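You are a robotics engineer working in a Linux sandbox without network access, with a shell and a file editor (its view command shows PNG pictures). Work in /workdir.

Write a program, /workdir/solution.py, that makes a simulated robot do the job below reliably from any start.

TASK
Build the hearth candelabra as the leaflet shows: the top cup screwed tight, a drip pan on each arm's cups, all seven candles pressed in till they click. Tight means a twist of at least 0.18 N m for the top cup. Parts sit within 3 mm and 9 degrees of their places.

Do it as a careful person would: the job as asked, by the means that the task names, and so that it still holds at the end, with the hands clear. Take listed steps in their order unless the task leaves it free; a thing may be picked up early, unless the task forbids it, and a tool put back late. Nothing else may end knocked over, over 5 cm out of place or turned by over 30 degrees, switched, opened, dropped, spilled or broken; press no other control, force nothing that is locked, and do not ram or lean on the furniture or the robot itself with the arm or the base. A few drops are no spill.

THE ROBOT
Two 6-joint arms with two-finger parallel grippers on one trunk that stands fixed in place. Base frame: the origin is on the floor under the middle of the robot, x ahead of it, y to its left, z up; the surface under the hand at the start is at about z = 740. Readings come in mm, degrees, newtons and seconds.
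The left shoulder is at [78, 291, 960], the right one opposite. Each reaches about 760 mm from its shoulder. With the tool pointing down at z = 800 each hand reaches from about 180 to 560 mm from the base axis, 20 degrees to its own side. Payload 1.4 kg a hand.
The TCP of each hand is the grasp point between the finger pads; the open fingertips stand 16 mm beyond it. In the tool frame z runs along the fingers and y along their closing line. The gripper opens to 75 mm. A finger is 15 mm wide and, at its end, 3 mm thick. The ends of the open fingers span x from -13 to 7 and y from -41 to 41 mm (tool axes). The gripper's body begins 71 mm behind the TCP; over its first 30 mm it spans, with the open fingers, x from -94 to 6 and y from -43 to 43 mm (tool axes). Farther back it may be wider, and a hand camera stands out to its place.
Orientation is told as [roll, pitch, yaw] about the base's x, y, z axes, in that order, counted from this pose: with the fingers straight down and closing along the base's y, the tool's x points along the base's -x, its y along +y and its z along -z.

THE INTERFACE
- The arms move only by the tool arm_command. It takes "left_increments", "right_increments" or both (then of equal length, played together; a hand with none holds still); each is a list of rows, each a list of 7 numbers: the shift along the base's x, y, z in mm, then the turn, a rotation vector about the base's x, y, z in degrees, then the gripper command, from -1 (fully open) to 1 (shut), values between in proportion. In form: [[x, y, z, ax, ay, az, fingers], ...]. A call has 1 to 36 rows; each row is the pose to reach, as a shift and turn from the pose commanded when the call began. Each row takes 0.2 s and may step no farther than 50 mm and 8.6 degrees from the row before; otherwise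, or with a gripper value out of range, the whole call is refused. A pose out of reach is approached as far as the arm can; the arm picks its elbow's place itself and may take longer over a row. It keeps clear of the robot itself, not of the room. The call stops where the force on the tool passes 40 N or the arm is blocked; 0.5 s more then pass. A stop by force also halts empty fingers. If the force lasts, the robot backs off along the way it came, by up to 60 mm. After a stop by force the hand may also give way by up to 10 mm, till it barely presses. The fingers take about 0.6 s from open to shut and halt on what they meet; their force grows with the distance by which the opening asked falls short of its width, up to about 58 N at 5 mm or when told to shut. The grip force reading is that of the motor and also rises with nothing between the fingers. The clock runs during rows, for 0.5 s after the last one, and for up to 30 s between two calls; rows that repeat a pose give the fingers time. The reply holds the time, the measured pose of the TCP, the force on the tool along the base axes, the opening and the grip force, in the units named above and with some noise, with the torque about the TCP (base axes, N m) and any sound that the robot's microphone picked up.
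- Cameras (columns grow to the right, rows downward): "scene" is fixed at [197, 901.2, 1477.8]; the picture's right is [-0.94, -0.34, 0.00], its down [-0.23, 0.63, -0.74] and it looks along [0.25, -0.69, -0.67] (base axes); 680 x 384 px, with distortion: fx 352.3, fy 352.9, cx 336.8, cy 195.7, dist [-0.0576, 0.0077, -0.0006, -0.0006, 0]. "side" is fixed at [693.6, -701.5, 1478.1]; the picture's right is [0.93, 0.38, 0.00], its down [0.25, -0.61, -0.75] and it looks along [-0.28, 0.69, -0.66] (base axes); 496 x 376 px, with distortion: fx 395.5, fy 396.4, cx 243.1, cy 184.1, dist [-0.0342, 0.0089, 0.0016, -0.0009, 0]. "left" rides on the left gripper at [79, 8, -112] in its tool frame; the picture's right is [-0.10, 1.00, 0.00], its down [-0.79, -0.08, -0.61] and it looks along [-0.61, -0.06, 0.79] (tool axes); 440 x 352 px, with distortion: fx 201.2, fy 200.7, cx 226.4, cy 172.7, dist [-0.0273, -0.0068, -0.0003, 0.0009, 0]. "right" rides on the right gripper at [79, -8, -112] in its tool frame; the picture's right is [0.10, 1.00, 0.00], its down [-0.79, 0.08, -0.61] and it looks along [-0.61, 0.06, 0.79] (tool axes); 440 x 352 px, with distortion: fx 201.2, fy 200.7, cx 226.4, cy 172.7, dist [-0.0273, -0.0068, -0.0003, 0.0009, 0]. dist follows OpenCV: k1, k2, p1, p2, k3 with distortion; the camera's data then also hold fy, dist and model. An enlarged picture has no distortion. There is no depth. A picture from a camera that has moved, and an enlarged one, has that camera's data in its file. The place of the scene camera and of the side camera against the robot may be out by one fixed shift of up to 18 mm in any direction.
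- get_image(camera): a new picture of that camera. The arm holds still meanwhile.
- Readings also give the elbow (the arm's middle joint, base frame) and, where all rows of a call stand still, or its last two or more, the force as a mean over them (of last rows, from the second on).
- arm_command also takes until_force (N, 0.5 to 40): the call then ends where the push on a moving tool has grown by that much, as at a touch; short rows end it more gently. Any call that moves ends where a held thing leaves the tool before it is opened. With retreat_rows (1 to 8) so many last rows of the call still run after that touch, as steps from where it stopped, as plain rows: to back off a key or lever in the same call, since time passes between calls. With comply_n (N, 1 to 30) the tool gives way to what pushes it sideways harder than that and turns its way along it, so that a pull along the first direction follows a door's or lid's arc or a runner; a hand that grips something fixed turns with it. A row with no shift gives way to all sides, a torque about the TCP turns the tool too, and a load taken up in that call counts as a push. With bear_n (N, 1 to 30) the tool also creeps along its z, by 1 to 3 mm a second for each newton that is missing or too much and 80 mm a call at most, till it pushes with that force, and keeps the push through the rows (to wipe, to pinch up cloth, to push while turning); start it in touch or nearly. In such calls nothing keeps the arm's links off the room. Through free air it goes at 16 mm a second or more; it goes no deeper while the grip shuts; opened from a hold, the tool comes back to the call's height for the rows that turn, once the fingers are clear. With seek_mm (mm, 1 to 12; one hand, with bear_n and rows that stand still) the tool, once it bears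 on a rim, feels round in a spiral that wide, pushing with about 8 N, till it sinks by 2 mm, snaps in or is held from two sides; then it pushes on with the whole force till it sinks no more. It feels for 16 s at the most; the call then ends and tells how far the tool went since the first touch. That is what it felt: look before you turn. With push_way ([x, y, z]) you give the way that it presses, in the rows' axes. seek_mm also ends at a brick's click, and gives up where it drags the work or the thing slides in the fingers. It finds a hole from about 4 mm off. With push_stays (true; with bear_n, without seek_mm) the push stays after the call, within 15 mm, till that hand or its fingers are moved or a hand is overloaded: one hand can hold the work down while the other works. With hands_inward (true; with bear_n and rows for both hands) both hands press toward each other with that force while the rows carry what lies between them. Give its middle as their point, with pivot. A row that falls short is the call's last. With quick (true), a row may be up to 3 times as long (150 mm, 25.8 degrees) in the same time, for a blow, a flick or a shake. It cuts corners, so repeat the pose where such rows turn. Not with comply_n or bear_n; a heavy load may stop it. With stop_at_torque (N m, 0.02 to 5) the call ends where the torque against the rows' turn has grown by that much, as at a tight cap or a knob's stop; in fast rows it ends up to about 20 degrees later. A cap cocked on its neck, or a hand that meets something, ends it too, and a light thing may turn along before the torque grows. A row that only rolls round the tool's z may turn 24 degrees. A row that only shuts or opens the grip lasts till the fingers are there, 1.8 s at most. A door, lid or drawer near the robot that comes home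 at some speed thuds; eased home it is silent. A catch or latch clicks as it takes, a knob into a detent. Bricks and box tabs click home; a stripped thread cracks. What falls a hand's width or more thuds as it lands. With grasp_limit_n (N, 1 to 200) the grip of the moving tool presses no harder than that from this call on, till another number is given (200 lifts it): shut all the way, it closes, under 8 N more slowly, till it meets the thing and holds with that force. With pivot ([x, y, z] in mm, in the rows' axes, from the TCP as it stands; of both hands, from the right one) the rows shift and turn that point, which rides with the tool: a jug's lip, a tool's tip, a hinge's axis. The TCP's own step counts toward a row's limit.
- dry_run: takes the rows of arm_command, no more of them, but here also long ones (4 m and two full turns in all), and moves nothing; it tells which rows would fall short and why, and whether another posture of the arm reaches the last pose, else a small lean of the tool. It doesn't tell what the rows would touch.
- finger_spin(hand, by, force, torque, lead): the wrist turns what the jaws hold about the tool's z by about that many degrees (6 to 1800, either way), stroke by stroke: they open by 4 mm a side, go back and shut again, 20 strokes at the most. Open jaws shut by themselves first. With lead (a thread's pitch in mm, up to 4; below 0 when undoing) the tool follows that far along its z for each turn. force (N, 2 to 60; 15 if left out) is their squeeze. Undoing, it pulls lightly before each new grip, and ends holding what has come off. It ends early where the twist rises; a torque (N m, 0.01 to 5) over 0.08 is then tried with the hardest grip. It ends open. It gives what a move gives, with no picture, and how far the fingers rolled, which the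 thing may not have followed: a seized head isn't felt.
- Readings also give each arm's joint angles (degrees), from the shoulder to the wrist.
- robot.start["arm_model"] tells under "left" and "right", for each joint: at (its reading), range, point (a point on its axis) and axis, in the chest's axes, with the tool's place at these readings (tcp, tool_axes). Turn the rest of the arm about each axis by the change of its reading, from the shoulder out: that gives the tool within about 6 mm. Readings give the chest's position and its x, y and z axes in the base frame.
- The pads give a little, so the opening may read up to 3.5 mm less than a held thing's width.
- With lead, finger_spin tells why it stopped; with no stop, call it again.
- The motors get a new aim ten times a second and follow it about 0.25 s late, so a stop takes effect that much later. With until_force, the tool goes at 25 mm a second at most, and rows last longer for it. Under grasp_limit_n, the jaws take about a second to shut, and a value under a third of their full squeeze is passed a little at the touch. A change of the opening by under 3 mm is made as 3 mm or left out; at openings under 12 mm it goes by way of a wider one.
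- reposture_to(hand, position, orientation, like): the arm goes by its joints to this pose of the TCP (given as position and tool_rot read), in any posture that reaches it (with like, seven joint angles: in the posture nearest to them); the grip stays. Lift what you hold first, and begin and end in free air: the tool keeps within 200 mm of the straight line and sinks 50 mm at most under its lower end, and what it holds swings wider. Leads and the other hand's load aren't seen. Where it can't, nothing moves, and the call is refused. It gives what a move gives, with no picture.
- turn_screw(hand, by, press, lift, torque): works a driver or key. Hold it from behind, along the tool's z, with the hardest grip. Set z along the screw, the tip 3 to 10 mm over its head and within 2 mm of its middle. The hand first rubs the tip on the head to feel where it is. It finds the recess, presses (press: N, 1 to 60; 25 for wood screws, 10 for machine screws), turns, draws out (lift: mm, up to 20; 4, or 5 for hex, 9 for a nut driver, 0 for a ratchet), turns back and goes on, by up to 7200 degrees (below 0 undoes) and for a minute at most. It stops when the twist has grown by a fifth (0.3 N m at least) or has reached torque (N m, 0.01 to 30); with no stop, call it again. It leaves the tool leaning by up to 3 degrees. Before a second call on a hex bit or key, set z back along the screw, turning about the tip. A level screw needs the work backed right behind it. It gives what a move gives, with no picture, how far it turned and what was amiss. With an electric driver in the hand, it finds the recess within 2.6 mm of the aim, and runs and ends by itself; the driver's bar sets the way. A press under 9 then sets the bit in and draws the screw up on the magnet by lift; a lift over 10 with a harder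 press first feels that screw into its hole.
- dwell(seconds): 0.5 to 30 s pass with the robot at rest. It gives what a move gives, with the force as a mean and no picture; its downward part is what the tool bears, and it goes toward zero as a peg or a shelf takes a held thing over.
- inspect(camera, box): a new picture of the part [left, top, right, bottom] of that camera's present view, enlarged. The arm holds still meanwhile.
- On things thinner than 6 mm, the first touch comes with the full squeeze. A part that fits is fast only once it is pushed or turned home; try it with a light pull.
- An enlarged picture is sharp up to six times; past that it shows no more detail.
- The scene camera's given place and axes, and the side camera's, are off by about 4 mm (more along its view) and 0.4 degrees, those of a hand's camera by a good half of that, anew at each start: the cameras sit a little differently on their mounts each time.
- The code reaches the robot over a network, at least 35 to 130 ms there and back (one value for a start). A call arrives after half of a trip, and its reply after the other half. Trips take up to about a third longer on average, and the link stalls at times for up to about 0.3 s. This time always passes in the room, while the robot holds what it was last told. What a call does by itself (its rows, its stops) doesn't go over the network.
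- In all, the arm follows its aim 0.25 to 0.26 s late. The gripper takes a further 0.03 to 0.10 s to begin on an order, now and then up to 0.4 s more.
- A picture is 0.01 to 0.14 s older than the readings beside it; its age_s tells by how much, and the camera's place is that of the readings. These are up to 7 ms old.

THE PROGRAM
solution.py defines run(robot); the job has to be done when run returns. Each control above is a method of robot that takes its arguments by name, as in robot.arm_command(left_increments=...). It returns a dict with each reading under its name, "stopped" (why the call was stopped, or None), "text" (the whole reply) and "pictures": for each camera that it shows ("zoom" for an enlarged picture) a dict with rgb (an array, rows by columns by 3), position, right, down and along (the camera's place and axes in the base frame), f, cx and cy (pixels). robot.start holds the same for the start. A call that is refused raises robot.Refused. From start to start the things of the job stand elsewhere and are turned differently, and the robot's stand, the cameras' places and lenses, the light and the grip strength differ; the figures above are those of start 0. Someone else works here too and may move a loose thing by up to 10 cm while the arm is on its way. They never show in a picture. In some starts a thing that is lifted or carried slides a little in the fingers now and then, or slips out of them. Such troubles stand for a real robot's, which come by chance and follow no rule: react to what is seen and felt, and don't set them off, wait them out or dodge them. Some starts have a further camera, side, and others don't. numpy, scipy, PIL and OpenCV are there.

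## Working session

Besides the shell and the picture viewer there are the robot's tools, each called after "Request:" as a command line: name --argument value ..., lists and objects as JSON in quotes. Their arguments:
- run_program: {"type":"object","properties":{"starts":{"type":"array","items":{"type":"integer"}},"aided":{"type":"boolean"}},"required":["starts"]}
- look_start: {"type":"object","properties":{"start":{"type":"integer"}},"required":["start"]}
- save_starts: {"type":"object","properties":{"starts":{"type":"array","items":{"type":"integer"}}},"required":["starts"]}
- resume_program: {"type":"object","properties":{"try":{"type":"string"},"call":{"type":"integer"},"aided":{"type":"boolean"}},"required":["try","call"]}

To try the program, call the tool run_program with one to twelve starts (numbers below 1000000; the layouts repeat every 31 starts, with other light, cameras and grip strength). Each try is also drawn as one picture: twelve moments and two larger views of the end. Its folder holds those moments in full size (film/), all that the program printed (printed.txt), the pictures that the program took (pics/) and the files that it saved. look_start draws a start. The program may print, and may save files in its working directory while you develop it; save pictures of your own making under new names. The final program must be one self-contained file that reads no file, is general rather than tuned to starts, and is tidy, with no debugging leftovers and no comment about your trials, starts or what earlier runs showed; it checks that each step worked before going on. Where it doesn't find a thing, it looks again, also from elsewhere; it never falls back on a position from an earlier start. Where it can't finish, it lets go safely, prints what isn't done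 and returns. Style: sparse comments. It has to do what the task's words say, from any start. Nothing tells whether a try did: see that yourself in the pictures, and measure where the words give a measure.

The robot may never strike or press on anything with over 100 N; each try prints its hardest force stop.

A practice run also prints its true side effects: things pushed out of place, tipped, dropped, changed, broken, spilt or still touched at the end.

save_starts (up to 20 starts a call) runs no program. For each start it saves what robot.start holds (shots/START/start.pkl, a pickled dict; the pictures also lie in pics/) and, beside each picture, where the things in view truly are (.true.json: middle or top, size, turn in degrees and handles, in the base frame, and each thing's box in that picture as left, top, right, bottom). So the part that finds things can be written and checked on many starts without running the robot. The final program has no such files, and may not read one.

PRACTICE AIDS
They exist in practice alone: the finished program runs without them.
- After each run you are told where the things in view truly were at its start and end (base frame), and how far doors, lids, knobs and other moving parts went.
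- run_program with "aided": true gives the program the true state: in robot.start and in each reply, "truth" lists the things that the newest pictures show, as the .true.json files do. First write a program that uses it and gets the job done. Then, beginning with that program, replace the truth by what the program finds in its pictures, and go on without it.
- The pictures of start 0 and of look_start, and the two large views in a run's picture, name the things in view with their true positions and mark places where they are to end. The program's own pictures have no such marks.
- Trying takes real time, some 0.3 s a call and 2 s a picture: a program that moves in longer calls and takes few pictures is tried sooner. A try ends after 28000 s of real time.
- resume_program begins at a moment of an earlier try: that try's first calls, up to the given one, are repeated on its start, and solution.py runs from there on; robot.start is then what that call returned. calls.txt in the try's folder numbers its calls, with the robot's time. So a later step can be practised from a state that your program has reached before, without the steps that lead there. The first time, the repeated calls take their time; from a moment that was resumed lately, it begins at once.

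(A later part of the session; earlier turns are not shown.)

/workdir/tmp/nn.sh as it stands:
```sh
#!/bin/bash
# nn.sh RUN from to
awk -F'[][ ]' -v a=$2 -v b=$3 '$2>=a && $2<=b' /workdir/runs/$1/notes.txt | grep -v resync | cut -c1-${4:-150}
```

Request:
run_program --starts '[321,322,323,324,325,326,327,328,329,330,331,332]' --aided true

```text
start 321: the program ran to its end; ended at 1799 s after 879 calls; force stops 0; side effects: none; picture: runs/037_start321/film.png
truly, at the start (base frame, mm): candelabra foot middle [500.0, 66.0, 827.0], turned -90.0 degrees; brass sleeve middle [666.0, 104.0, 754.0], turned 41.0 degrees; long iron arm middle [466.0, 380.0, 760.0], turned -3.0 degrees; brass sleeve middle [297.0, 110.0, 754.0], turned -142.0 degrees; medium iron arm middle [449.0, 314.0, 760.0], turned 0.0 degrees; brass sleeve middle [532.0, 175.0, 754.0], turned -158.0 degrees; short iron arm middle [546.0, 522.0, 760.0], turned -42.0 degrees; drip pan middle [367.0, 220.0, 745.0], turned 69.0 degrees; drip pan middle [360.0, 24.0, 745.0], turned -149.0 degrees; drip pan middle [315.0, -279.0, 745.0], turned -158.0 degrees; drip pan middle [459.0, -168.0, 745.0], turned -32.0 degrees; drip pan middle [614.0, -62.0, 745.0], turned 39.0 degrees; drip pan middle [360.0, -64.0, 745.0], turned -153.0 degrees; top cup middle [626.0, 264.0, 756.0], turned -63.0 degrees; dinner candle middle [546.0, -150.0, 794.0], turned -94.0 degrees; dinner candle middle [542.0, -202.0, 794.0], turned -94.0 degrees
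truly, at the end (base frame, mm): candelabra foot middle [325.0, 21.0, 827.0], turned -121.0 degrees; brass sleeve middle [325.0, 21.0, 874.0], turned 5.0 degrees; long iron arm middle [325.0, 21.0, 824.0], turned 59.0 degrees; brass sleeve middle [325.0, 22.0, 790.0], turned 159.0 degrees; medium iron arm middle [325.0, 21.0, 866.0], turned -61.0 degrees; brass sleeve middle [325.0, 22.0, 832.0], turned 168.0 degrees; short iron arm middle [325.0, 21.0, 908.0], turned 179.0 degrees; drip pan middle [249.0, 24.0, 909.0], turned -28.0 degrees; drip pan middle [395.0, 136.0, 825.0], turned -102.0 degrees; drip pan middle [274.0, 113.0, 867.0], turned -109.0 degrees; drip pan middle [376.0, -69.0, 867.0], turned -127.0 degrees; drip pan middle [400.0, 20.0, 909.0], turned 64.0 degrees; drip pan middle [254.0, -94.0, 825.0], turned 178.0 degrees; top cup middle [325.0, 21.0, 922.0], turned -46.0 degrees; dinner candle middle [250.0, 23.0, 954.0], turned -50.0 degrees; dinner candle middle [376.0, -70.0, 912.0], turned -58.0 degrees
The candelabra is built.
calls 879 real 2259 cpu 83

start 322: the program ran to its end; ended at 2026 s after 972 calls; force stops 0; side effects: none; picture: runs/037_start322/film.png
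truly, at the start (base frame, mm): candelabra foot middle [505.0, 199.0, 827.0], turned -134.0 degrees; brass sleeve middle [325.0, 232.0, 754.0], turned 88.0 degrees; long iron arm middle [526.0, 497.0, 760.0], turned 2.0 degrees; brass sleeve middle [333.0, 71.0, 754.0], turned 5.0 degrees; medium iron arm middle [406.0, 358.0, 760.0], turned 3.0 degrees; brass sleeve middle [329.0, 120.0, 754.0], turned -30.0 degrees; short iron arm middle [395.0, 664.0, 760.0], turned -13.0 degrees; drip pan middle [575.0, 29.0, 745.0], turned -37.0 degrees; drip pan middle [352.0, -115.0, 745.0], turned 51.0 degrees; drip pan middle [330.0, -319.0, 745.0], turned 176.0 degrees; drip pan middle [728.0, -125.0, 745.0], turned -71.0 degrees; drip pan middle [572.0, -310.0, 745.0], turned 70.0 degrees; drip pan middle [434.0, -302.0, 745.0], turned 22.0 degrees; top cup middle [602.0, 386.0, 756.0], turned -165.0 degrees; dinner candle middle [487.0, -72.0, 794.0], turned -72.0 degrees; dinner candle middle [503.0, -121.0, 794.0], turned -72.0 degrees
truly, at the end (base frame, mm): candelabra foot middle [316.0, 80.0, 827.0], turned -120.0 degrees; long iron arm middle [316.0, 80.0, 824.0], turned -122.0 degrees; brass sleeve middle [315.0, 80.0, 832.0], turned 80.0 degrees; medium iron arm middle [316.0, 80.0, 866.0], turned -61.0 degrees; brass sleeve middle [316.0, 80.0, 874.0], turned -29.0 degrees; short iron arm middle [316.0, 80.0, 908.0], turned -1.0 degrees; drip pan middle [241.0, 81.0, 909.0], turned -63.0 degrees; drip pan middle [387.0, 195.0, 825.0], turned -136.0 degrees; drip pan middle [244.0, -35.0, 825.0], turned -174.0 degrees; drip pan middle [391.0, 80.0, 909.0], turned 27.0 degrees; drip pan middle [366.0, -12.0, 867.0], turned 129.0 degrees; drip pan middle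 [264.0, 172.0, 867.0], turned 92.0 degrees; top cup middle [316.0, 80.0, 922.0], turned -24.0 degrees; dinner candle middle [387.0, 195.0, 870.0], turned -16.0 degrees; dinner candle middle [241.0, 82.0, 954.0], turned -35.0 degrees; dinner candle middle [244.0, -34.0, 870.0], turned -40.0 degrees
The candelabra is built.
calls 972 real 2470 cpu 97

start 323: the program ran to its end; ended at 1892 s after 933 calls; force stops 0; side effects: none; picture: runs/037_start323/film.png
truly, at the start (base frame, mm): candelabra foot middle [518.0, 97.0, 827.0], turned 68.0 degrees; brass sleeve middle [258.0, 215.0, 754.0], turned -4.0 degrees; long iron arm middle [432.0, 429.0, 760.0], turned 7.0 degrees; brass sleeve middle [410.0, -45.0, 754.0], turned 9.0 degrees; medium iron arm middle [347.0, 325.0, 760.0], turned 174.0 degrees; brass sleeve middle [252.0, 151.0, 754.0], turned 60.0 degrees; short iron arm middle [373.0, 612.0, 760.0], turned -98.0 degrees; drip pan middle [334.0, 156.0, 745.0], turned 164.0 degrees; drip pan middle [311.0, -148.0, 745.0], turned -73.0 degrees; drip pan middle [364.0, -297.0, 745.0], turned -164.0 degrees; drip pan middle [265.0, 64.0, 745.0], turned 5.0 degrees; drip pan middle [601.0, -221.0, 745.0], turned 49.0 degrees; drip pan middle [394.0, -138.0, 745.0], turned -104.0 degrees; top cup middle [532.0, -37.0, 756.0], turned -30.0 degrees; dinner candle middle [474.0, -110.0, 794.0], turned -90.0 degrees; dinner candle middle [474.0, -162.0, 794.0], turned -90.0 degrees
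truly, at the end (base frame, mm): candelabra foot middle [335.0, 81.0, 827.0], turned 29.0 degrees; brass sleeve middle [335.0, 81.0, 790.0], turned -108.0 degrees; long iron arm middle [335.0, 80.0, 824.0], turned -91.0 degrees; brass sleeve middle [335.0, 81.0, 874.0], turned 15.0 degrees; medium iron arm middle [335.0, 81.0, 866.0], turned 150.0 degrees; brass sleeve middle [335.0, 80.0, 832.0], turned -20.0 degrees; short iron arm middle [335.0, 81.0, 908.0], turned -151.0 degrees; drip pan middle [338.0, 215.0, 825.0], turned -129.0 degrees; drip pan middle [427.0, 28.0, 867.0], turned -116.0 degrees; drip pan middle [245.0, 135.0, 867.0], turned 45.0 degrees; drip pan middle [333.0, -54.0, 825.0], turned -13.0 degrees; drip pan middle [269.0, 45.0, 909.0], turned 78.0 degrees; drip pan middle [402.0, 117.0, 909.0], turned -114.0 degrees; top cup middle [335.0, 81.0, 922.0], turned 13.0 degrees; dinner candle middle [337.0, 215.0, 870.0], turned -57.0 degrees; dinner candle middle [426.0, 28.0, 912.0], turned -66.0 degrees
The candelabra is built.
calls 933 real 2450 cpu 99

start 324: the program ran to its end; ended at 2029 s after 956 calls; force stops 0; side effects: none; picture: runs/037_start324/film.png
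truly, at the start (base frame, mm): candelabra foot middle [515.0, 90.0, 827.0], turned -41.0 degrees; brass sleeve middle [293.0, 402.0, 754.0], turned -179.0 degrees; long iron arm middle [478.0, 459.0, 760.0], turned -4.0 degrees; brass sleeve middle [302.0, -15.0, 754.0], turned 99.0 degrees; medium iron arm middle [466.0, 374.0, 760.0], turned 4.0 degrees; brass sleeve middle [303.0, 306.0, 754.0], turned -154.0 degrees; short iron arm middle [404.0, 636.0, 760.0], turned 127.0 degrees; drip pan middle [438.0, 257.0, 745.0], turned -179.0 degrees; drip pan middle [269.0, -239.0, 745.0], turned 154.0 degrees; drip pan middle [289.0, -408.0, 745.0], turned 98.0 degrees; drip pan middle [478.0, -363.0, 745.0], turned -113.0 degrees; drip pan middle [349.0, 172.0, 745.0], turned 90.0 degrees; drip pan middle [364.0, -282.0, 745.0], turned -156.0 degrees; top cup middle [280.0, 201.0, 756.0], turned 108.0 degrees; dinner candle middle [482.0, -64.0, 794.0], turned -99.0 degrees; dinner candle middle [474.0, -116.0, 794.0], turned -99.0 degrees
truly, at the end (base frame, mm): candelabra foot middle [312.0, 23.0, 827.0], turned -60.0 degrees; brass sleeve middle [312.0, 23.0, 832.0], turned 180.0 degrees; long iron arm middle [312.0, 23.0, 824.0], turned -121.0 degrees; brass sleeve middle [311.0, 24.0, 874.0], turned -10.0 degrees; medium iron arm middle [312.0, 23.0, 866.0], turned -61.0 degrees; brass sleeve middle [312.0, 24.0, 790.0], turned -106.0 degrees; short iron arm middle [312.0, 23.0, 908.0], turned -1.0 degrees; drip pan middle [381.0, 139.0, 825.0], turned -166.0 degrees; drip pan middle [386.0, 22.0, 909.0], turned 129.0 degrees; drip pan middle [260.0, 116.0, 867.0], turned -72.0 degrees; drip pan middle [362.0, -68.0, 867.0], turned -115.0 degrees;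 drip pan middle [243.0, -94.0, 825.0], turned 6.0 degrees; drip pan middle [236.0, 24.0, 909.0], turned -110.0 degrees; top cup middle [312.0, 23.0, 922.0], turned -11.0 degrees; dinner candle middle [381.0, 139.0, 870.0], turned -49.0 degrees; dinner candle middle [312.0, 23.0, 969.0], turned -72.0 degrees
The candelabra is built.
calls 956 real 2463 cpu 96

start 325: the program ran to its end; ended at 1828 s after 906 calls; force stops 0; side effects: none; picture: runs/037_start325/film.png
truly, at the start (base frame, mm): candelabra foot middle [485.0, 217.0, 827.0], turned 171.0 degrees; brass sleeve middle [371.0, 264.0, 754.0], turned 26.0 degrees; long iron arm middle [519.0, 486.0, 760.0], turned -179.0 degrees; brass sleeve middle [293.0, 296.0, 754.0], turned 161.0 degrees; medium iron arm middle [489.0, 393.0, 760.0], turned 11.0 degrees; brass sleeve middle [678.0, 246.0, 754.0], turned 42.0 degrees; short iron arm middle [458.0, 626.0, 760.0], turned -128.0 degrees; drip pan middle [320.0, 74.0, 745.0], turned -119.0 degrees; drip pan middle [445.0, -147.0, 745.0], turned 28.0 degrees; drip pan middle [332.0, -225.0, 745.0], turned 152.0 degrees; drip pan middle [423.0, 18.0, 745.0], turned -163.0 degrees; drip pan middle [341.0, -126.0, 745.0], turned -177.0 degrees; drip pan middle [397.0, -328.0, 745.0], turned 156.0 degrees; top cup middle [562.0, 85.0, 756.0], turned 78.0 degrees; dinner candle middle [557.0, -7.0, 794.0], turned -82.0 degrees; dinner candle middle [565.0, -58.0, 794.0], turned -82.0 degrees
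truly, at the end (base frame, mm): candelabra foot middle [332.0, 63.0, 827.0], turned 120.0 degrees; brass sleeve middle [332.0, 63.0, 790.0], turned -94.0 degrees; long iron arm middle [332.0, 63.0, 824.0], turned 60.0 degrees; brass sleeve middle [332.0, 64.0, 832.0], turned 30.0 degrees; medium iron arm middle [332.0, 63.0, 866.0], turned -60.0 degrees; brass sleeve middle [332.0, 63.0, 874.0], turned 10.0 degrees; short iron arm middle [332.0, 63.0, 908.0], turned 179.0 degrees; drip pan middle [401.0, 179.0, 825.0], turned -84.0 degrees; drip pan middle [384.0, -28.0, 867.0], turned -41.0 degrees; drip pan middle [256.0, 63.0, 909.0], turned -174.0 degrees; drip pan middle [263.0, -53.0, 825.0], turned -116.0 degrees; drip pan middle [279.0, 155.0, 867.0], turned -121.0 degrees; drip pan middle [406.0, 62.0, 909.0], turned -147.0 degrees; top cup middle [332.0, 63.0, 922.0], turned -4.0 degrees; dinner candle middle [400.0, 179.0, 870.0], turned -49.0 degrees; dinner candle middle [384.0, -28.0, 912.0], turned -72.0 degrees
The candelabra is built.
calls 906 real 2259 cpu 85

start 326: the program ran to its end; ended at 2113 s after 1021 calls; force stops 0; side effects: none; picture: runs/037_start326/film.png
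truly, at the start (base frame, mm): candelabra foot middle [426.0, 191.0, 827.0], turned -100.0 degrees; brass sleeve middle [313.0, 126.0, 754.0], turned 10.0 degrees; long iron arm middle [470.0, 398.0, 760.0], turned -2.0 degrees; brass sleeve middle [413.0, 456.0, 754.0], turned 175.0 degrees; medium iron arm middle [482.0, 328.0, 760.0], turned -3.0 degrees; brass sleeve middle [488.0, 5.0, 754.0], turned -14.0 degrees; short iron arm middle [560.0, 563.0, 760.0], turned 13.0 degrees; drip pan middle [418.0, 47.0, 745.0], turned 44.0 degrees; drip pan middle [398.0, -42.0, 745.0], turned 178.0 degrees; drip pan middle [493.0, -400.0, 745.0], turned -165.0 degrees; drip pan middle [642.0, 25.0, 745.0], turned 121.0 degrees; drip pan middle [395.0, -372.0, 745.0], turned -115.0 degrees; drip pan middle [677.0, -65.0, 745.0], turned 49.0 degrees; top cup middle [592.0, 240.0, 756.0], turned 152.0 degrees; dinner candle middle [535.0, -112.0, 794.0], turned -103.0 degrees; dinner candle middle [523.0, -163.0, 794.0], turned -103.0 degrees
truly, at the end (base frame, mm): candelabra foot middle [383.0, 79.0, 827.0], turned -60.0 degrees; brass sleeve middle [383.0, 79.0, 874.0], turned 164.0 degrees; long iron arm middle [383.0, 79.0, 824.0], turned 0.0 degrees; brass sleeve middle [383.0, 80.0, 790.0], turned 65.0 degrees; medium iron arm middle [383.0, 79.0, 866.0], turned 59.0 degrees; brass sleeve middle [382.0, 79.0, 832.0], turned -2.0 degrees; short iron arm middle [383.0, 79.0, 908.0], turned -61.0 degrees; drip pan middle [519.0, 77.0, 825.0], turned -56.0 degrees; drip pan middle [330.0, -11.0, 867.0], turned -101.0 degrees; drip pan middle [436.0, 171.0, 867.0], turned -121.0 degrees; drip pan middle [347.0, 145.0, 909.0], turned 145.0 degrees; drip pan middle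 [248.0, 80.0, 825.0], turned 63.0 degrees; drip pan middle [420.0, 14.0, 909.0], turned 110.0 degrees; top cup middle [383.0, 79.0, 922.0], turned -9.0 degrees; dinner candle middle [346.0, 145.0, 954.0], turned -61.0 degrees; dinner candle middle [437.0, 170.0, 912.0], turned -72.0 degrees
The candelabra is built.
calls 1021 real 2560 cpu 101

start 327: the program ran to its end; ended at 1858 s after 879 calls; force stops 0; side effects: none; picture: runs/037_start327/film.png
truly, at the start (base frame, mm): candelabra foot middle [538.0, 91.0, 827.0], turned -176.0 degrees; brass sleeve middle [336.0, 96.0, 754.0], turned 36.0 degrees; long iron arm middle [535.0, 391.0, 760.0], turned 4.0 degrees; brass sleeve middle [660.0, -21.0, 754.0], turned -156.0 degrees; medium iron arm middle [498.0, 304.0, 760.0], turned 0.0 degrees; brass sleeve middle [386.0, 139.0, 754.0], turned 62.0 degrees; short iron arm middle [426.0, 500.0, 760.0], turned 15.0 degrees; drip pan middle [680.0, -87.0, 745.0], turned -159.0 degrees; drip pan middle [370.0, -303.0, 745.0], turned 78.0 degrees; drip pan middle [632.0, -423.0, 745.0], turned -113.0 degrees; drip pan middle [536.0, -81.0, 745.0], turned 10.0 degrees; drip pan middle [465.0, -412.0, 745.0], turned -96.0 degrees; drip pan middle [363.0, -80.0, 745.0], turned -143.0 degrees; top cup middle [693.0, 169.0, 756.0], turned 57.0 degrees; dinner candle middle [469.0, -206.0, 794.0], turned -55.0 degrees; dinner candle middle [499.0, -248.0, 794.0], turned -55.0 degrees
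truly, at the end (base frame, mm): candelabra foot middle [368.0, 59.0, 827.0], turned 179.0 degrees; brass sleeve middle [368.0, 58.0, 790.0], turned -59.0 degrees; long iron arm middle [368.0, 59.0, 824.0], turned -60.0 degrees; brass sleeve middle [368.0, 59.0, 874.0], turned -133.0 degrees; medium iron arm middle [368.0, 59.0, 866.0], turned -1.0 degrees; brass sleeve middle [368.0, 59.0, 832.0], turned -10.0 degrees; short iron arm middle [368.0, 59.0, 908.0], turned -121.0 degrees; drip pan middle [330.0, -5.0, 909.0], turned -123.0 degrees; drip pan middle [263.0, 61.0, 867.0], turned -163.0 degrees; drip pan middle [406.0, 123.0, 909.0], turned -56.0 degrees; drip pan middle [473.0, 58.0, 867.0], turned 21.0 degrees; drip pan middle [435.0, -58.0, 825.0], turned -13.0 degrees; drip pan middle [300.0, 176.0, 825.0], turned -134.0 degrees; top cup middle [368.0, 59.0, 922.0], turned 131.0 degrees; dinner candle middle [435.0, -59.0, 870.0], turned 60.0 degrees; dinner candle middle [406.0, 123.0, 954.0], turned -13.0 degrees
The candelabra is built.
calls 879 real 2344 cpu 82

start 328: the program ran to its end; ended at 1977 s after 997 calls; force stops 0; side effects: none; picture: runs/037_start328/film.png
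truly, at the start (base frame, mm): candelabra foot middle [537.0, 73.0, 827.0], turned 66.0 degrees; brass sleeve middle [427.0, 434.0, 754.0], turned 33.0 degrees; long iron arm middle [394.0, 380.0, 760.0], turned -1.0 degrees; brass sleeve middle [316.0, 205.0, 754.0], turned -159.0 degrees; medium iron arm middle [514.0, 240.0, 760.0], turned -8.0 degrees; brass sleeve middle [243.0, 107.0, 754.0], turned 24.0 degrees; short iron arm middle [480.0, 565.0, 760.0], turned 14.0 degrees; drip pan middle [279.0, -13.0, 745.0], turned -14.0 degrees; drip pan middle [472.0, -77.0, 745.0], turned -107.0 degrees; drip pan middle [286.0, -239.0, 745.0], turned 124.0 degrees; drip pan middle [401.0, -169.0, 745.0], turned -141.0 degrees; drip pan middle [371.0, -50.0, 745.0], turned -168.0 degrees; drip pan middle [270.0, -114.0, 745.0], turned 50.0 degrees; top cup middle [327.0, 85.0, 756.0], turned 14.0 degrees; dinner candle middle [536.0, -164.0, 794.0], turned -95.0 degrees; dinner candle middle [531.0, -216.0, 794.0], turned -95.0 degrees
truly, at the end (base frame, mm): candelabra foot middle [319.0, 24.0, 827.0], turned 60.0 degrees; brass sleeve middle [319.0, 24.0, 874.0], turned -41.0 degrees; long iron arm middle [319.0, 24.0, 824.0], turned 60.0 degrees; brass sleeve middle [319.0, 24.0, 790.0], turned -88.0 degrees; medium iron arm middle [319.0, 24.0, 866.0], turned -61.0 degrees; brass sleeve middle [319.0, 23.0, 832.0], turned -59.0 degrees; short iron arm middle [319.0, 24.0, 908.0], turned -1.0 degrees; drip pan middle [268.0, 116.0, 867.0], turned 154.0 degrees; drip pan middle [393.0, 23.0, 909.0], turned -93.0 degrees; drip pan middle [244.0, 25.0, 909.0], turned 122.0 degrees; drip pan middle [370.0, -67.0, 867.0], turned -177.0 degrees; drip pan middle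 [388.0, 141.0, 825.0], turned 166.0 degrees; drip pan middle [250.0, -92.0, 825.0], turned 15.0 degrees; top cup middle [319.0, 24.0, 922.0], turned 112.0 degrees; dinner candle middle [371.0, -67.0, 912.0], turned -170.0 degrees; dinner candle middle [267.0, 115.0, 912.0], turned -49.0 degrees
The candelabra is built.
calls 997 real 2385 cpu 116

start 329: the program ran to its end; ended at 2040 s after 1007 calls; force stops 0; side effects: none; picture: runs/037_start329/film.png
truly, at the start (base frame, mm): candelabra foot middle [462.0, 41.0, 827.0], turned 119.0 degrees; brass sleeve middle [306.0, 145.0, 754.0], turned 102.0 degrees; long iron arm middle [458.0, 356.0, 760.0], turned 1.0 degrees; brass sleeve middle [627.0, 49.0, 754.0], turned -97.0 degrees; medium iron arm middle [366.0, 246.0, 760.0], turned -22.0 degrees; brass sleeve middle [332.0, -66.0, 754.0], turned -112.0 degrees; short iron arm middle [376.0, 532.0, 760.0], turned 147.0 degrees; drip pan middle [291.0, 69.0, 745.0], turned 11.0 degrees; drip pan middle [317.0, -153.0, 745.0], turned 104.0 degrees; drip pan middle [352.0, -359.0, 745.0], turned 82.0 degrees; drip pan middle [424.0, -193.0, 745.0], turned -94.0 degrees; drip pan middle [473.0, -464.0, 745.0], turned 138.0 degrees; drip pan middle [330.0, -534.0, 745.0], turned -129.0 degrees; top cup middle [598.0, 160.0, 756.0], turned 91.0 degrees; dinner candle middle [554.0, -142.0, 794.0], turned -111.0 degrees; dinner candle middle [536.0, -191.0, 794.0], turned -111.0 degrees
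truly, at the end (base frame, mm): candelabra foot middle [352.0, 40.0, 827.0], turned 104.0 degrees; brass sleeve middle [352.0, 40.0, 790.0], turned 1.0 degrees; long iron arm middle [352.0, 40.0, 824.0], turned -76.0 degrees; brass sleeve middle [352.0, 40.0, 874.0], turned -115.0 degrees; medium iron arm middle [352.0, 40.0, 866.0], turned -15.0 degrees; brass sleeve middle [352.0, 40.0, 832.0], turned 64.0 degrees; short iron arm middle [352.0, 40.0, 908.0], turned -136.0 degrees; drip pan middle [317.0, 170.0, 825.0], turned 115.0 degrees; drip pan middle [452.0, 12.0, 867.0], turned -164.0 degrees; drip pan middle [298.0, -11.0, 909.0], turned 137.0 degrees; drip pan middle [406.0, 92.0, 909.0], turned -61.0 degrees; drip pan middle [473.0, -91.0, 745.0], turned -57.0 degrees; drip pan middle [250.0, 68.0, 867.0], turned 34.0 degrees; top cup middle [352.0, 40.0, 922.0], turned -53.0 degrees; dinner candle middle [298.0, -12.0, 954.0], turned -76.0 degrees; dinner candle middle [250.0, 67.0, 912.0], turned -40.0 degrees
The candelabra is built.
calls 1007 real 2608 cpu 104

start 330: the program ran to its end; ended at 1893 s after 934 calls; force stops 0; side effects: none; picture: runs/037_start330/film.png
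truly, at the start (base frame, mm): candelabra foot middle [554.0, 115.0, 827.0], turned -94.0 degrees; brass sleeve middle [340.0, 414.0, 754.0], turned 120.0 degrees; long iron arm middle [459.0, 311.0, 760.0], turned 0.0 degrees; brass sleeve middle [388.0, 73.0, 754.0], turned 176.0 degrees; medium iron arm middle [516.0, 238.0, 760.0], turned -7.0 degrees; brass sleeve middle [302.0, 35.0, 754.0], turned 5.0 degrees; short iron arm middle [475.0, 394.0, 760.0], turned 2.0 degrees; drip pan middle [324.0, -169.0, 745.0], turned 104.0 degrees; drip pan middle [383.0, -6.0, 745.0], turned 52.0 degrees; drip pan middle [363.0, -337.0, 745.0], turned 1.0 degrees; drip pan middle [429.0, -261.0, 745.0], turned 92.0 degrees; drip pan middle [572.0, -81.0, 745.0], turned 151.0 degrees; drip pan middle [560.0, -465.0, 745.0], turned 44.0 degrees; top cup middle [523.0, 492.0, 756.0], turned 109.0 degrees; dinner candle middle [513.0, -212.0, 794.0], turned -84.0 degrees; dinner candle middle [519.0, -264.0, 794.0], turned -84.0 degrees
truly, at the end (base frame, mm): candelabra foot middle [321.0, 22.0, 827.0], turned -120.0 degrees; brass sleeve middle [321.0, 22.0, 832.0], turned -61.0 degrees; long iron arm middle [321.0, 22.0, 824.0], turned -120.0 degrees; brass sleeve middle [321.0, 22.0, 874.0], turned -173.0 degrees; medium iron arm middle [321.0, 22.0, 866.0], turned -61.0 degrees; brass sleeve middle [321.0, 21.0, 790.0], turned -97.0 degrees; short iron arm middle [321.0, 22.0, 908.0], turned -1.0 degrees; drip pan middle [390.0, 138.0, 825.0], turned 175.0 degrees; drip pan middle [252.0, -95.0, 825.0], turned 15.0 degrees; drip pan middle [269.0, 114.0, 867.0], turned 168.0 degrees; drip pan middle [373.0, -70.0, 867.0], turned -18.0 degrees; drip pan middle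 [395.0, 21.0, 909.0], turned 179.0 degrees; drip pan middle [246.0, 24.0, 909.0], turned 114.0 degrees; top cup middle [321.0, 22.0, 922.0], turned 38.0 degrees; dinner candle middle [253.0, -95.0, 870.0], turned -121.0 degrees; dinner candle middle [246.0, 23.0, 954.0], turned -27.0 degrees
The candelabra is built.
calls 934 real 2305 cpu 91

start 331: the program ran to its end; ended at 1907 s after 938 calls; force stops 0; side effects: none; picture: runs/037_start331/film.png
truly, at the start (base frame, mm): candelabra foot middle [403.0, -140.0, 827.0], turned -91.0 degrees; brass sleeve middle [285.0, 126.0, 754.0], turned -27.0 degrees; long iron arm middle [484.0, 270.0, 760.0], turned 176.0 degrees; brass sleeve middle [269.0, 33.0, 754.0], turned 12.0 degrees; medium iron arm middle [499.0, 32.0, 760.0], turned 150.0 degrees; brass sleeve middle [493.0, 204.0, 754.0], turned -170.0 degrees; short iron arm middle [399.0, 422.0, 760.0], turned -135.0 degrees; drip pan middle [305.0, -333.0, 745.0], turned -75.0 degrees; drip pan middle [258.0, -95.0, 745.0], turned 127.0 degrees; drip pan middle [223.0, -408.0, 745.0], turned 13.0 degrees; drip pan middle [401.0, -408.0, 745.0], turned -83.0 degrees; drip pan middle [490.0, -528.0, 745.0], turned 96.0 degrees; drip pan middle [530.0, -184.0, 745.0], turned -19.0 degrees; top cup middle [327.0, -9.0, 756.0], turned -63.0 degrees; dinner candle middle [474.0, -269.0, 794.0], turned -87.0 degrees; dinner candle middle [476.0, -321.0, 794.0], turned -87.0 degrees
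truly, at the end (base frame, mm): candelabra foot middle [323.0, -16.0, 827.0], turned -30.0 degrees; brass sleeve middle [324.0, -17.0, 874.0], turned 87.0 degrees; long iron arm middle [323.0, -16.0, 824.0], turned 88.0 degrees; brass sleeve middle [323.0, -16.0, 790.0], turned 139.0 degrees; medium iron arm middle [323.0, -16.0, 866.0], turned 149.0 degrees; brass sleeve middle [323.0, -17.0, 832.0], turned -166.0 degrees; short iron arm middle [323.0, -16.0, 908.0], turned -151.0 degrees; drip pan middle [319.0, -152.0, 825.0], turned -36.0 degrees; drip pan middle [327.0, 118.0, 825.0], turned -131.0 degrees; drip pan middle [389.0, 21.0, 909.0], turned -17.0 degrees; drip pan middle [258.0, -53.0, 909.0], turned 78.0 degrees; drip pan middle [413.0, -70.0, 867.0], turned 99.0 degrees; drip pan middle [234.0, 39.0, 867.0], turned 6.0 degrees; top cup middle [323.0, -16.0, 922.0], turned 60.0 degrees; dinner candle middle [327.0, 118.0, 870.0], turned -29.0 degrees; dinner candle middle [323.0, -16.0, 969.0], turned -33.0 degrees
The candelabra is built.
calls 938 real 2416 cpu 101

start 332: the program ran to its end; ended at 2493 s after 1670 calls; force stops 0; side effects: none; picture: runs/037_start332/film.png
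truly, at the start (base frame, mm): candelabra foot middle [345.0, 197.0, 827.0], turned -90.0 degrees; brass sleeve middle [520.0, 137.0, 754.0], turned -156.0 degrees; long iron arm middle [446.0, 477.0, 760.0], turned 5.0 degrees; brass sleeve middle [483.0, 25.0, 754.0], turned -163.0 degrees; medium iron arm middle [448.0, 407.0, 760.0], turned 0.0 degrees; brass sleeve middle [338.0, 622.0, 754.0], turned -80.0 degrees; short iron arm middle [546.0, 604.0, 760.0], turned 11.0 degrees; drip pan middle [372.0, 45.0, 745.0], turned 16.0 degrees; drip pan middle [427.0, -298.0, 745.0], turned 40.0 degrees; drip pan middle [385.0, -63.0, 745.0], turned -119.0 degrees; drip pan middle [327.0, -147.0, 745.0], turned -18.0 degrees; drip pan middle [628.0, 56.0, 745.0], turned -165.0 degrees; drip pan middle [336.0, -333.0, 745.0], turned -31.0 degrees; top cup middle [633.0, 354.0, 756.0], turned -41.0 degrees; dinner candle middle [509.0, -36.0, 794.0], turned -93.0 degrees; dinner candle middle [506.0, -88.0, 794.0], turned -93.0 degrees
truly, at the end (base frame, mm): candelabra foot middle [320.0, 41.0, 827.0], turned -121.0 degrees; brass sleeve middle [520.0, 137.0, 754.0], turned -156.0 degrees; long iron arm middle [320.0, 41.0, 824.0], turned -121.0 degrees; brass sleeve middle [483.0, 25.0, 754.0], turned -163.0 degrees; medium iron arm middle [448.0, 407.0, 760.0], turned 0.0 degrees; brass sleeve middle [320.0, 41.0, 790.0], turned 40.0 degrees; short iron arm middle [546.0, 604.0, 760.0], turned 11.0 degrees; drip pan middle [400.0, 320.0, 745.0], turned 54.0 degrees; drip pan middle [427.0, -298.0, 745.0], turned 40.0 degrees; drip pan middle [377.0, -435.0, 745.0], turned -179.0 degrees; drip pan middle [327.0, -147.0, 745.0], turned -18.0 degrees; drip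 pan middle [628.0, 56.0, 745.0], turned -165.0 degrees; drip pan middle [336.0, -333.0, 745.0], turned -31.0 degrees; top cup middle [633.0, 354.0, 756.0], turned -41.0 degrees; dinner candle middle [509.0, -36.0, 794.0], turned -93.0 degrees; dinner candle middle [506.0, -88.0, 794.0], turned -93.0 degrees
Stopped: no long arm can be brought to its place. Not done: long arm, sleeve 2, medium arm, sleeve 3, short arm, top cup, drip pan on the long arm, drip pan on the long arm, drip pan on the medium arm, drip pan on the medium arm, drip pan on the short arm, drip pan on the short arm, candle on the long arm, candle on the long arm, candle on the medium arm, candle on the medium arm, candle on the short arm, candle on the short arm, candle in the top cup.
calls 1670 real 2316 cpu 382
```

```bash
cd /workdir; grep -E "TROUBLE|REFIT|thud|crack" runs/037_*/notes.txt | cut -c10-130 | grep -v start332 | head -40; grep -E "TROUBLE|REFIT|thud|crack|FIT|MOVE" runs/037_start332/notes.txt | cut -c1-130 | head -14
```

```text
start322/notes.txt:[452 975s] TROUBLE the drip pan isn't where it was 
start322/notes.txt:[726 1544s] TROUBLE the candle on the long arm isn't seen in the fingers 
start324/notes.txt:[311 668s] TROUBLE the short arm slipped out of the fingers 
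start324/notes.txt:[532 1147s] TROUBLE the drip pan slipped out of the fingers 
start325/notes.txt:[123 215s] TROUBLE the foot slipped out of the fingers 
start325/notes.txt:[543 1098s] TROUBLE the drip pan slipped out of the fingers 
start326/notes.txt:[100 149s] TROUBLE the sleeve slipped out of the fingers 
start326/notes.txt:[526 1094s] TROUBLE the drip pan slipped out of the fingers 
start328/notes.txt:[124 209s] TROUBLE something is in the hand's way 
start328/notes.txt:[141 236s] TROUBLE something is in the hand's way 
start328/notes.txt:[226 429s] TROUBLE the foot slipped out of the fingers 
start328/notes.txt:[310 589s] TROUBLE the long arm slipped out of the fingers 
start328/notes.txt:[702 1402s] TROUBLE the drip pan isn't where it was 
start329/notes.txt:[543 1139s] TROUBLE the drip pan isn't where it was 
start329/notes.txt:[569 1176s] TROUBLE the drip pan isn't where it was 
start329/notes.txt:[606 1242s] TROUBLE there is no free way 
start329/notes.txt:[608 1246s] TROUBLE there is no free way 
start329/notes.txt:[916 1855s] TROUBLE the foot isn't where it was 
start330/notes.txt:[287 577s] TROUBLE the medium arm can't be put down as it is held 
start331/notes.txt:[123 205s] TROUBLE the drip pan slipped out of the fingers 
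start331/notes.txt:[305 615s] TROUBLE the sleeve isn't where it was 
[83 92s] MOVE drip pan [386.84 -64.56 745.03] to [ 380. -440.  740.] right -0.23 0.00
[106 153s] MOVE drip pan [375.35  43.49 745.  ] to [400. 320. 740.] left -0.22 0.00
[131 216s] MOVE foot [347.4  195.49 826.33] to [320.    40.   739.33] left -0.37 0.00
[155 275s] FIT sleeve 1 [340.8  622.08 754.  ] left -1.69 0.44
[186 349s] FIT long arm [448.09 475.83 760.  ] left -0.40 0.10
[236 450s] TROUBLE the long arm isn't on the candelabra 
[366 622s] TROUBLE no long arm can be brought to its place 
[499 810s] TROUBLE no long arm can be brought to its place 
[629 995s] TROUBLE no long arm can be brought to its place 
[761 1183s] TROUBLE no long arm can be brought to its place 
[889 1366s] TROUBLE no long arm can be brought to its place 
[1022 1556s] TROUBLE no long arm can be brought to its place 
[1149 1738s] TROUBLE no long arm can be brought to its place 
[1281 1930s] TROUBLE no long arm can be brought to its place 
```

```bash
cd /workdir && grep -E "FIT|seated|TROUBLE|MOVE|STOP arm_command stopped in row [0-9]* .[a-z]* hand.: the h" runs/037_start329/notes.txt | cut -c1-130 | sed -n '14,60p'
```

```text
[288 573s] FIT short arm [375.72 533.78 760.  ] left -0.56 0.19
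[316 632s]   seated short arm [-0.06  0.07  0.01] 1.00
[316 632s] MOVE top cup [595.49 160.97 755.66] to [400.   280.   744.19] left -3.60 1.78
[341 692s] FIT top cup [397.06 276.67 760.52] left -0.32 0.00
[362 728s]   seated top cup [0.01 0.03 7.46] 1.00
[456 947s]   seated top cup [-0.    0.07 -0.12] 1.00
[456 947s] FIT drip pan on the long arm [358.16 437.23 745.01] left -0.29 0.00
[479 995s]   seated drip pan on the long arm [-0.05 -0.15  0.17] 1.00
[479 995s] FIT drip pan on the long arm [ 472.51 -463.02  745.  ] right -0.24 0.00
[503 1047s]   seated drip pan on the long arm [-0.03  0.05  0.07] 1.00
[503 1047s] FIT drip pan on the medium arm [ 328.36 -533.37  744.99] right -0.27 0.00
[535 1117s]   seated drip pan on the medium arm [-0.15 -0.01  0.18] 1.00
[535 1117s] FIT drip pan on the medium arm [ 314.95 -152.99  744.99] left -0.54 0.25
[543 1139s] TROUBLE the drip pan isn't where it was 
[564 1164s] MOVE drip pan [352.78 -91.11 745.  ] to [400. 260. 740.] left -0.44 0.11
[569 1176s] TROUBLE the drip pan isn't where it was 
[594 1207s] MOVE drip pan [353.03 -91.3  745.  ] to [400. 260. 740.] left -1.12 0.69
[606 1242s] TROUBLE there is no free way 
[608 1246s] TROUBLE there is no free way 
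[625 1286s] FIT drip pan on the medium arm [399.97 279.37 745.  ] left -0.46 0.25
[653 1340s]   seated drip pan on the medium arm [-0.11 -0.05  0.04] 1.00
[653 1340s] FIT drip pan on the short arm [ 350.29 -358.98  745.  ] right -0.25 0.03
[676 1386s]   seated drip pan on the short arm [ 0.04 -0.04  0.06] 1.00
[676 1386s] FIT drip pan on the short arm [ 422.22 -192.43  744.99] right -0.92 0.69
[697 1428s]   seated drip pan on the short arm [ 0.07 -0.01 -0.01] 1.00
[697 1428s] FIT candle on the long arm [ 495.79 -287.31  793.92] right -1.02 0.69
[726 1484s] FIT candle on the long arm [ 514.64 -240.64  793.97] right -0.30 0.00
[789 1599s] FIT candle on the medium arm [ 534.   -192.34  793.99] right -0.42 0.11
[829 1679s] FIT candle on the medium arm [ 564.24 -259.19  793.98] right -0.95 0.69
[863 1748s] FIT candle on the short arm [ 552.82 -143.96  794.07] right -0.65 0.25
[895 1812s] FIT candle on the short arm [ 582.55 -209.96  793.99] right -1.64 1.36
[916 1855s] TROUBLE the foot isn't where it was 
[933 1881s] FIT candle on the short arm [ 379.74 -198.47  788.01] left -1.63 1.36
[968 1953s] FIT candle in the top cup [ 601.54 -161.05  794.07] right -1.03 0.69
```

```bash
cd /workdir && tmp/nn.sh 037_start329 486 506 150; tmp/nn.sh 037_start329 726 792 140 | grep -v "push" | head -75
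```

```text
[486 1013s]     slide r [ 472. -463.  759.] err [ 3.6 -3.3  7.8 -0.5 -1.2 -0.1] F [-3.  2. -0.]
[487 1017s]     settle r [ 472. -463.  759.] err [ 0.8 -0.9  1.1 -0.1 -0.2 -0.2] F [ 1. -0. -0.]
[488 1019s]     fingers r 0 w 49.70
[489 1022s]     slide r [ 472. -464.  800.] err [-1.6  1.1 -5.6  0.2  0.5  0.1] F [ 2. -2. -0.]
[490 1022s]   fit drip pan sup 0.75 n 936 d [ 0.6 -0.3  1.  -0.3 -0.1  0. ] sd [1.9 1.  2.1 1.8 2.8 1.5]
[492 1030s]     travel r [382. -90. 877.] err [ 1.5 -0.1  2.5  0.4 -0.2 -0.6] F [-0.  0. -1.]
[493 1030s]   fit drip pan sup 0.78 n 1021 d [-0.  -0.   0.1 -0.   0.   0. ] sd [0.4 0.6 0.8 0.9 0.8 1.6]
[494 1030s]   fit long arm sup 0.73 n 211 d [1.5 0.5 0.9 0.1 0.  0.5] sd [3.4 2.3 2.1 0.5 0.5 0.9]
[494 1030s]   aim [-0.06 -0.59  6.74  0.35 -0.2  -0.98] [0.31 0.46 0.79 0.45 0.41 1.62]
[495 1034s]     settle r [383. -90. 872.] err [ 1.4 -0.4  2.3  0.2 -0.2 -0.2] F [ 1. -1. -0.]
[496 1034s]   fit drip pan sup 0.78 n 1024 d [-0. -0.  0.  0. -0. -0.] sd [0.4 0.6 0.7 0.9 0.7 1.7]
[497 1034s]   fit long arm sup 0.70 n 250 d [ 0.8 -0.8  0.4  0.  -0.1 -0.2] sd [1.  0.9 1.  0.4 0.4 0.3]
[497 1034s]   aim [ 0.7   0.31  2.15  0.27 -0.13 -0.12] [0.25 0.39 0.64 0.41 0.36 1.69]
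[498 1039s]     slide r [383. -90. 853.] err [-0.5  0.2  1.5  0.4 -0.4 -0. ] F [-1. -0. -1.]
[498 1039s]   stage 30.00 [134.59  -0.3   31.52]
[499 1042s]     slide r [383. -90. 837.] err [ 0.4  0.3  4.3  0.4 -0.6 -0. ] F [-2. -2. -1.]
[499 1042s]   stage 14.00 [134.74   0.67  18.27]
[501 1044s]     fingers r 68.00 w 67.70
[502 1047s]     slide r [384. -90. 881.] err [-1.1 -0.6 -5.1 -0.3  0.6 -0. ] F [-0. -0. -0.]
[503 1047s]   fit drip pan sup 0.82 n 773 d [ 0.9  0.7  0.8  0.5 -0.1 -0. ] sd [1.7 1.4 1.4 1.3 1.3 2. ]
[503 1047s]   seated drip pan on the long arm [-0.03  0.05  0.07] 1.00
[503 1047s] SNAP 503 
[503 1047s] FIT drip pan on the medium arm [ 328.36 -533.37  744.99] right -0.27 0.00
[505 1054s]     travel r [ 328. -533.  799.] err [ 2.  -0.2  1.3 -0.5 -0.4  0.5] F [0. 0. 0.]
[506 1054s]   fit drip pan sup 0.80 n 840 d [-0.7 -2.5  0.3 -0.   0.1 -0. ] sd [ 3.5  3.5  1.5  0.4  0.4 15.6]
[726 1484s]   fit candle sup 0.73 n 167 d [-1.  -1.1  0.9 -0.1 -0.2  0. ] sd [2.  2.1 1.9 1.3 1.2 2. ]
[726 1484s] SNAP 726 
[726 1484s] FIT candle on the long arm [ 514.64 -240.64  793.97] right -0.30 0.00
[728 1491s]     travel r [ 515. -241.  866.] err [-1.4  0.9  4.7 -0.1 -0.4  0.1] F [-3. -0. -0.]
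[729 1491s]   fit candle sup 0.82 n 200 d [ 0.4 -1.1 -0.3 -0.1  0.4 -0. ] sd [3.6 3.2 1.7 0.6 0.6 3.2]
[730 1493s]     slide r [ 516. -241.  858.] err [ 3.9  3.6  6.   0.3 -1.6  0.2] F [2. 1. 0.]
[732 1501s]     settle r [ 516. -241.  858.] err [-0.4  0.  -3.7 -0.1  0.2 -0.1] F [ 1.  0. -1.]
[733 1504s]     slide r [ 516. -241.  818.] err [ 1.7  0.5  5.6  0.2 -0.6 -0.1] F [-3. -1. -0.]
[735 1512s]     settle r [ 516. -241.  818.] err [ 0.7 -0.1  0.9  0.  -0.  -0.1] F [ 0.  0. -0.]
[736 1513s]     fingers r 0 w 19.10
[737 1516s]     slide r [ 516. -241.  859.] err [-0.2  0.1 -6.1 -0.2  0.7 -0. ] F [4. 1. 0.]
[738 1516s]   fit candle sup 0.75 n 210 d [-0.1 -0.   0.4 -0.1  0.7 -0. ] sd [1.7 3.1 2.1 2.9 1.8 1.5]
[740 1522s]     travel r [384. -90. 930.] err [-1.9 -1.5  6.5  0.2  0.4  0.2] F [1. 1. 3.]
[741 1522s]   fit candle sup 0.75 n 240 d [-0.1 -0.1  0.2 -0.1 -0.2 -0. ] sd [1.  0.7 0.9 0.7 0.9 1.6]
[742 1522s]   fit long arm sup 0.60 n 300 d [-1.2 -0.5  0.1 -0.1  0.2  0.1] sd [3.  2.  1.5 0.4 0.4 0.9]
[743 1522s]   fit long arm sup 0.65 n 238 d [-1.1 -0.8 -0.2 -0.2  0.1  0.1] sd [24.9 13.4  1.5  0.4  0.4 10. ]
[743 1522s]   aim [-1.22 -0.84 14.73  0.32  0.04  0.12] [0.42 0.35 0.96 0.35 0.35 1.62]
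[744 1527s]     settle r [383. -90. 922.] err [-4.  -2.1 13.2  0.5 -0.  -0.2] F [-2. -0.  3.]
[745 1527s]   fit candle sup 0.76 n 242 d [-0.  -0.1  0.  -0.2 -0.1  0. ] sd [1.  0.7 0.8 0.7 0.9 1.7]
[746 1527s]   fit long arm sup 0.61 n 293 d [ 0.  -0.6 -0.1 -0.2  0.1  0.1] sd [1.3 1.  1.1 0.3 0.3 0.3]
[746 1527s]   aim [-4.05 -1.09 13.3   0.48 -0.08 -0.26] [0.39 0.33 0.87 0.32 0.32 1.68]
[747 1531s]     settle r [384. -90. 922.] err [-4.6 -0.3  4.1  0.1  1.   0. ] F [1. 1. 4.]
[748 1531s]   fit candle sup 0.75 n 245 d [-0.1 -0.2  0.3 -0.1 -0.3  0. ] sd [1.  0.7 0.8 0.7 0.9 1.7]
[749 1531s]   fit long arm sup 0.46 n 257 d [ 0.6 -0.4 -0.8 -0.1  0.2 -0.1] sd [1.1 1.  1.  0.3 0.3 0.3]
[749 1531s]   aim [-6.24  0.11  4.59  0.12  0.83  0.04] [0.39 0.32 0.88 0.32 0.31 1.75]
[751 1540s]     settle r [384. -90. 922.] err [-4.6 -0.9  4.3  0.   0.6  0. ] F [1. 1. 5.]
[752 1540s]   fit candle sup 0.78 n 244 d [-0.  -0.1  0.1 -0.2 -0.2  0. ] sd [1.  0.7 0.8 0.7 0.9 1.8]
[753 1540s]   fit long arm sup 0.48 n 258 d [ 0.6 -0.9 -1.1 -0.3  0.4  0. ] sd [1.3 1.1 1.1 0.3 0.3 0.3]
[753 1540s]   aim [-5.74 -0.08  4.93  0.1   0.46  0.02] [0.38 0.32 0.86 0.31 0.3  1.82]
[755 1548s]     settle r [384. -90. 922.] err [-4.  -0.8  4.7 -0.1  0.5  0. ] F [0. 1. 4.]
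[756 1548s]   fit candle sup 0.76 n 244 d [-0.  -0.1  0.1 -0.1 -0.1  0. ] sd [1.  0.7 0.8 0.7 0.9 1.9]
[757 1548s]   fit long arm sup 0.46 n 266 d [ 0.6 -0.7 -0.5 -0.1  0.4 -0. ] sd [1.2 1.  1.  0.3 0.3 0.3]
[757 1548s]   aim [-5.15 -0.31  4.91 -0.06  0.47  0.02] [0.38 0.31 0.86 0.31 0.3  1.89]
[759 1557s]     settle r [384. -90. 922.] err [-4.1 -1.1  4.6  0.   0.4  0. ] F [-2.  1.  4.]
[760 1557s]   fit candle sup 0.76 n 244 d [-0.  -0.   0.  -0.1 -0.1  0. ] sd [1.  0.7 0.8 0.7 0.9 1.9]
[761 1557s]   fit long arm sup 0.45 n 279 d [ 0.1 -0.5 -0.7 -0.2  0.5  0.1] sd [1.3 1.  1.1 0.3 0.3 0.3]
[762 1560s]     slide r [380. -91. 976.] err [ 3.7  1.2 -6.4 -0.  -0.6  0. ] F [-1. -1. -1.]
[763 1560s]   fit long arm sup 0.73 n 341 d [-1.5 -1.5 -0.1  0.1  0.1 -0.1] sd [2.  1.5 1.4 0.3 0.3 0.3]
[764 1562s]     slide r [385. -89. 970.] err [ 0.9 -0.2 -0.3 -0.  -0.2 -0. ] F [0. 0. 1.]
[765 1562s]   fit candle sup 0.75 n 242 d [ 0.1  0.1 -0.1 -0.1  0.  -0. ] sd [1.  0.7 0.8 0.7 0.9 2. ]
[767 1566s]     travel r [384. -91. 930.] err [-0.4 -1.  -7.7 -0.6  0.6  0.4] F [ 0. -1. -1.]
[768 1566s]   fit candle sup 0.80 n 239 d [ 0.1  0.  -0.1 -0.1  0.1 -0. ] sd [1.1 0.5 0.8 0.6 1.  2.1]
[769 1566s]   fit long arm sup 0.78 n 329 d [-0.7 -0.9  0.5 -0.3  0.1 -0.2] sd [2.5 1.5 1.2 0.3 0.4 0.9]
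[769 1566s]   aim [-0.49 -0.93 -0.12 -0.44  0.58  0.54] [0.41 0.23 0.81 0.29 0.35 2.09]
[770 1570s]     settle r [384. -91. 922.] err [ 0.5 -2.2 -4.9 -0.7  0.   0. ] F [ 1.  0. -0.]
[771 1570s]   fit candle sup 0.80 n 242 d [-0.  -0.   0.1  0.  -0.   0. ] sd [1.1 0.5 0.8 0.6 1.  2.1]
[772 1570s]   fit long arm sup 0.81 n 326 d [-0.   0.4  0.2  0.1  0.1  0.1] sd [1.4 1.1 1.  0.3 0.3 0.3]
[772 1570s]   aim [ 0.41 -3.44 -5.02 -0.77 -0.01 -0.01] [0.4  0.22 0.75 0.27 0.33 2.14]
[773 1574s]     settle r [384. -91. 922.] err [ 0.3 -0.8 -3.8 -0.3  0.1  0.1] F [-1. -1. -1.]
[774 1574s]   fit candle sup 0.80 n 242 d [ 0.1  0.  -0.1 -0.   0.   0. ] sd [1.1 0.5 0.8 0.6 1.  2.2]
[775 1574s]   fit long arm sup 0.79 n 341 d [-0.8 -0.2  0.1 -0.2  0.2  0.1] sd [1.  0.9 0.7 0.2 0.2 0.3]
[775 1574s]   aim [ 0.87 -1.03 -3.85 -0.27 -0.01  0.04] [0.38 0.21 0.69 0.25 0.33 2.19]
[776 1578s]     slide r [384. -91. 906.] err [-0.3 -0.4  0.3  0.1  0.1 -0.1] F [ 0.  0. -0.]
[776 1578s]   stage 30.00 [135.14  -0.5   30.34]
[777 1580s]     slide r [384. -91. 892.] err [-0.4 -0.5  4.   0.1 -0.   0. ] F [1. 1. 0.]
[777 1580s]   stage 16.00 [135.29  -0.48  19.95]
[784 1593s] SOUND ['heard: snap']
[787 1596s]     fingers r 36.00 w 36.00
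[788 1599s]     slide r [384. -92. 942.] err [ 1.4  0.7 -1.9 -0.   0.2 -0. ] F [0. 0. 0.]
[789 1599s]   fit candle sup 0.83 n 234 d [-0.7 -1.3  0.9 -0.   0.3 -0. ] sd [2.  1.9 1.3 1.2 1.3 2. ]
[789 1599s] SNAP 789 
[789 1599s] FIT candle on the medium arm [ 534.   -192.34  793.99] right -0.42 0.11
[791 1604s]     travel r [ 534. -192.  866.] err [-0.5  1.6  8.5  0.1 -0.6  0.4] F [-0.  0.  1.]
[792 1604s]   fit candle sup 0.85 n 177 d [ 0.1  0.6  0.3  0.2  0.2 -0. ] sd [3.8 3.1 1.7 0.6 0.6 3.5]
```

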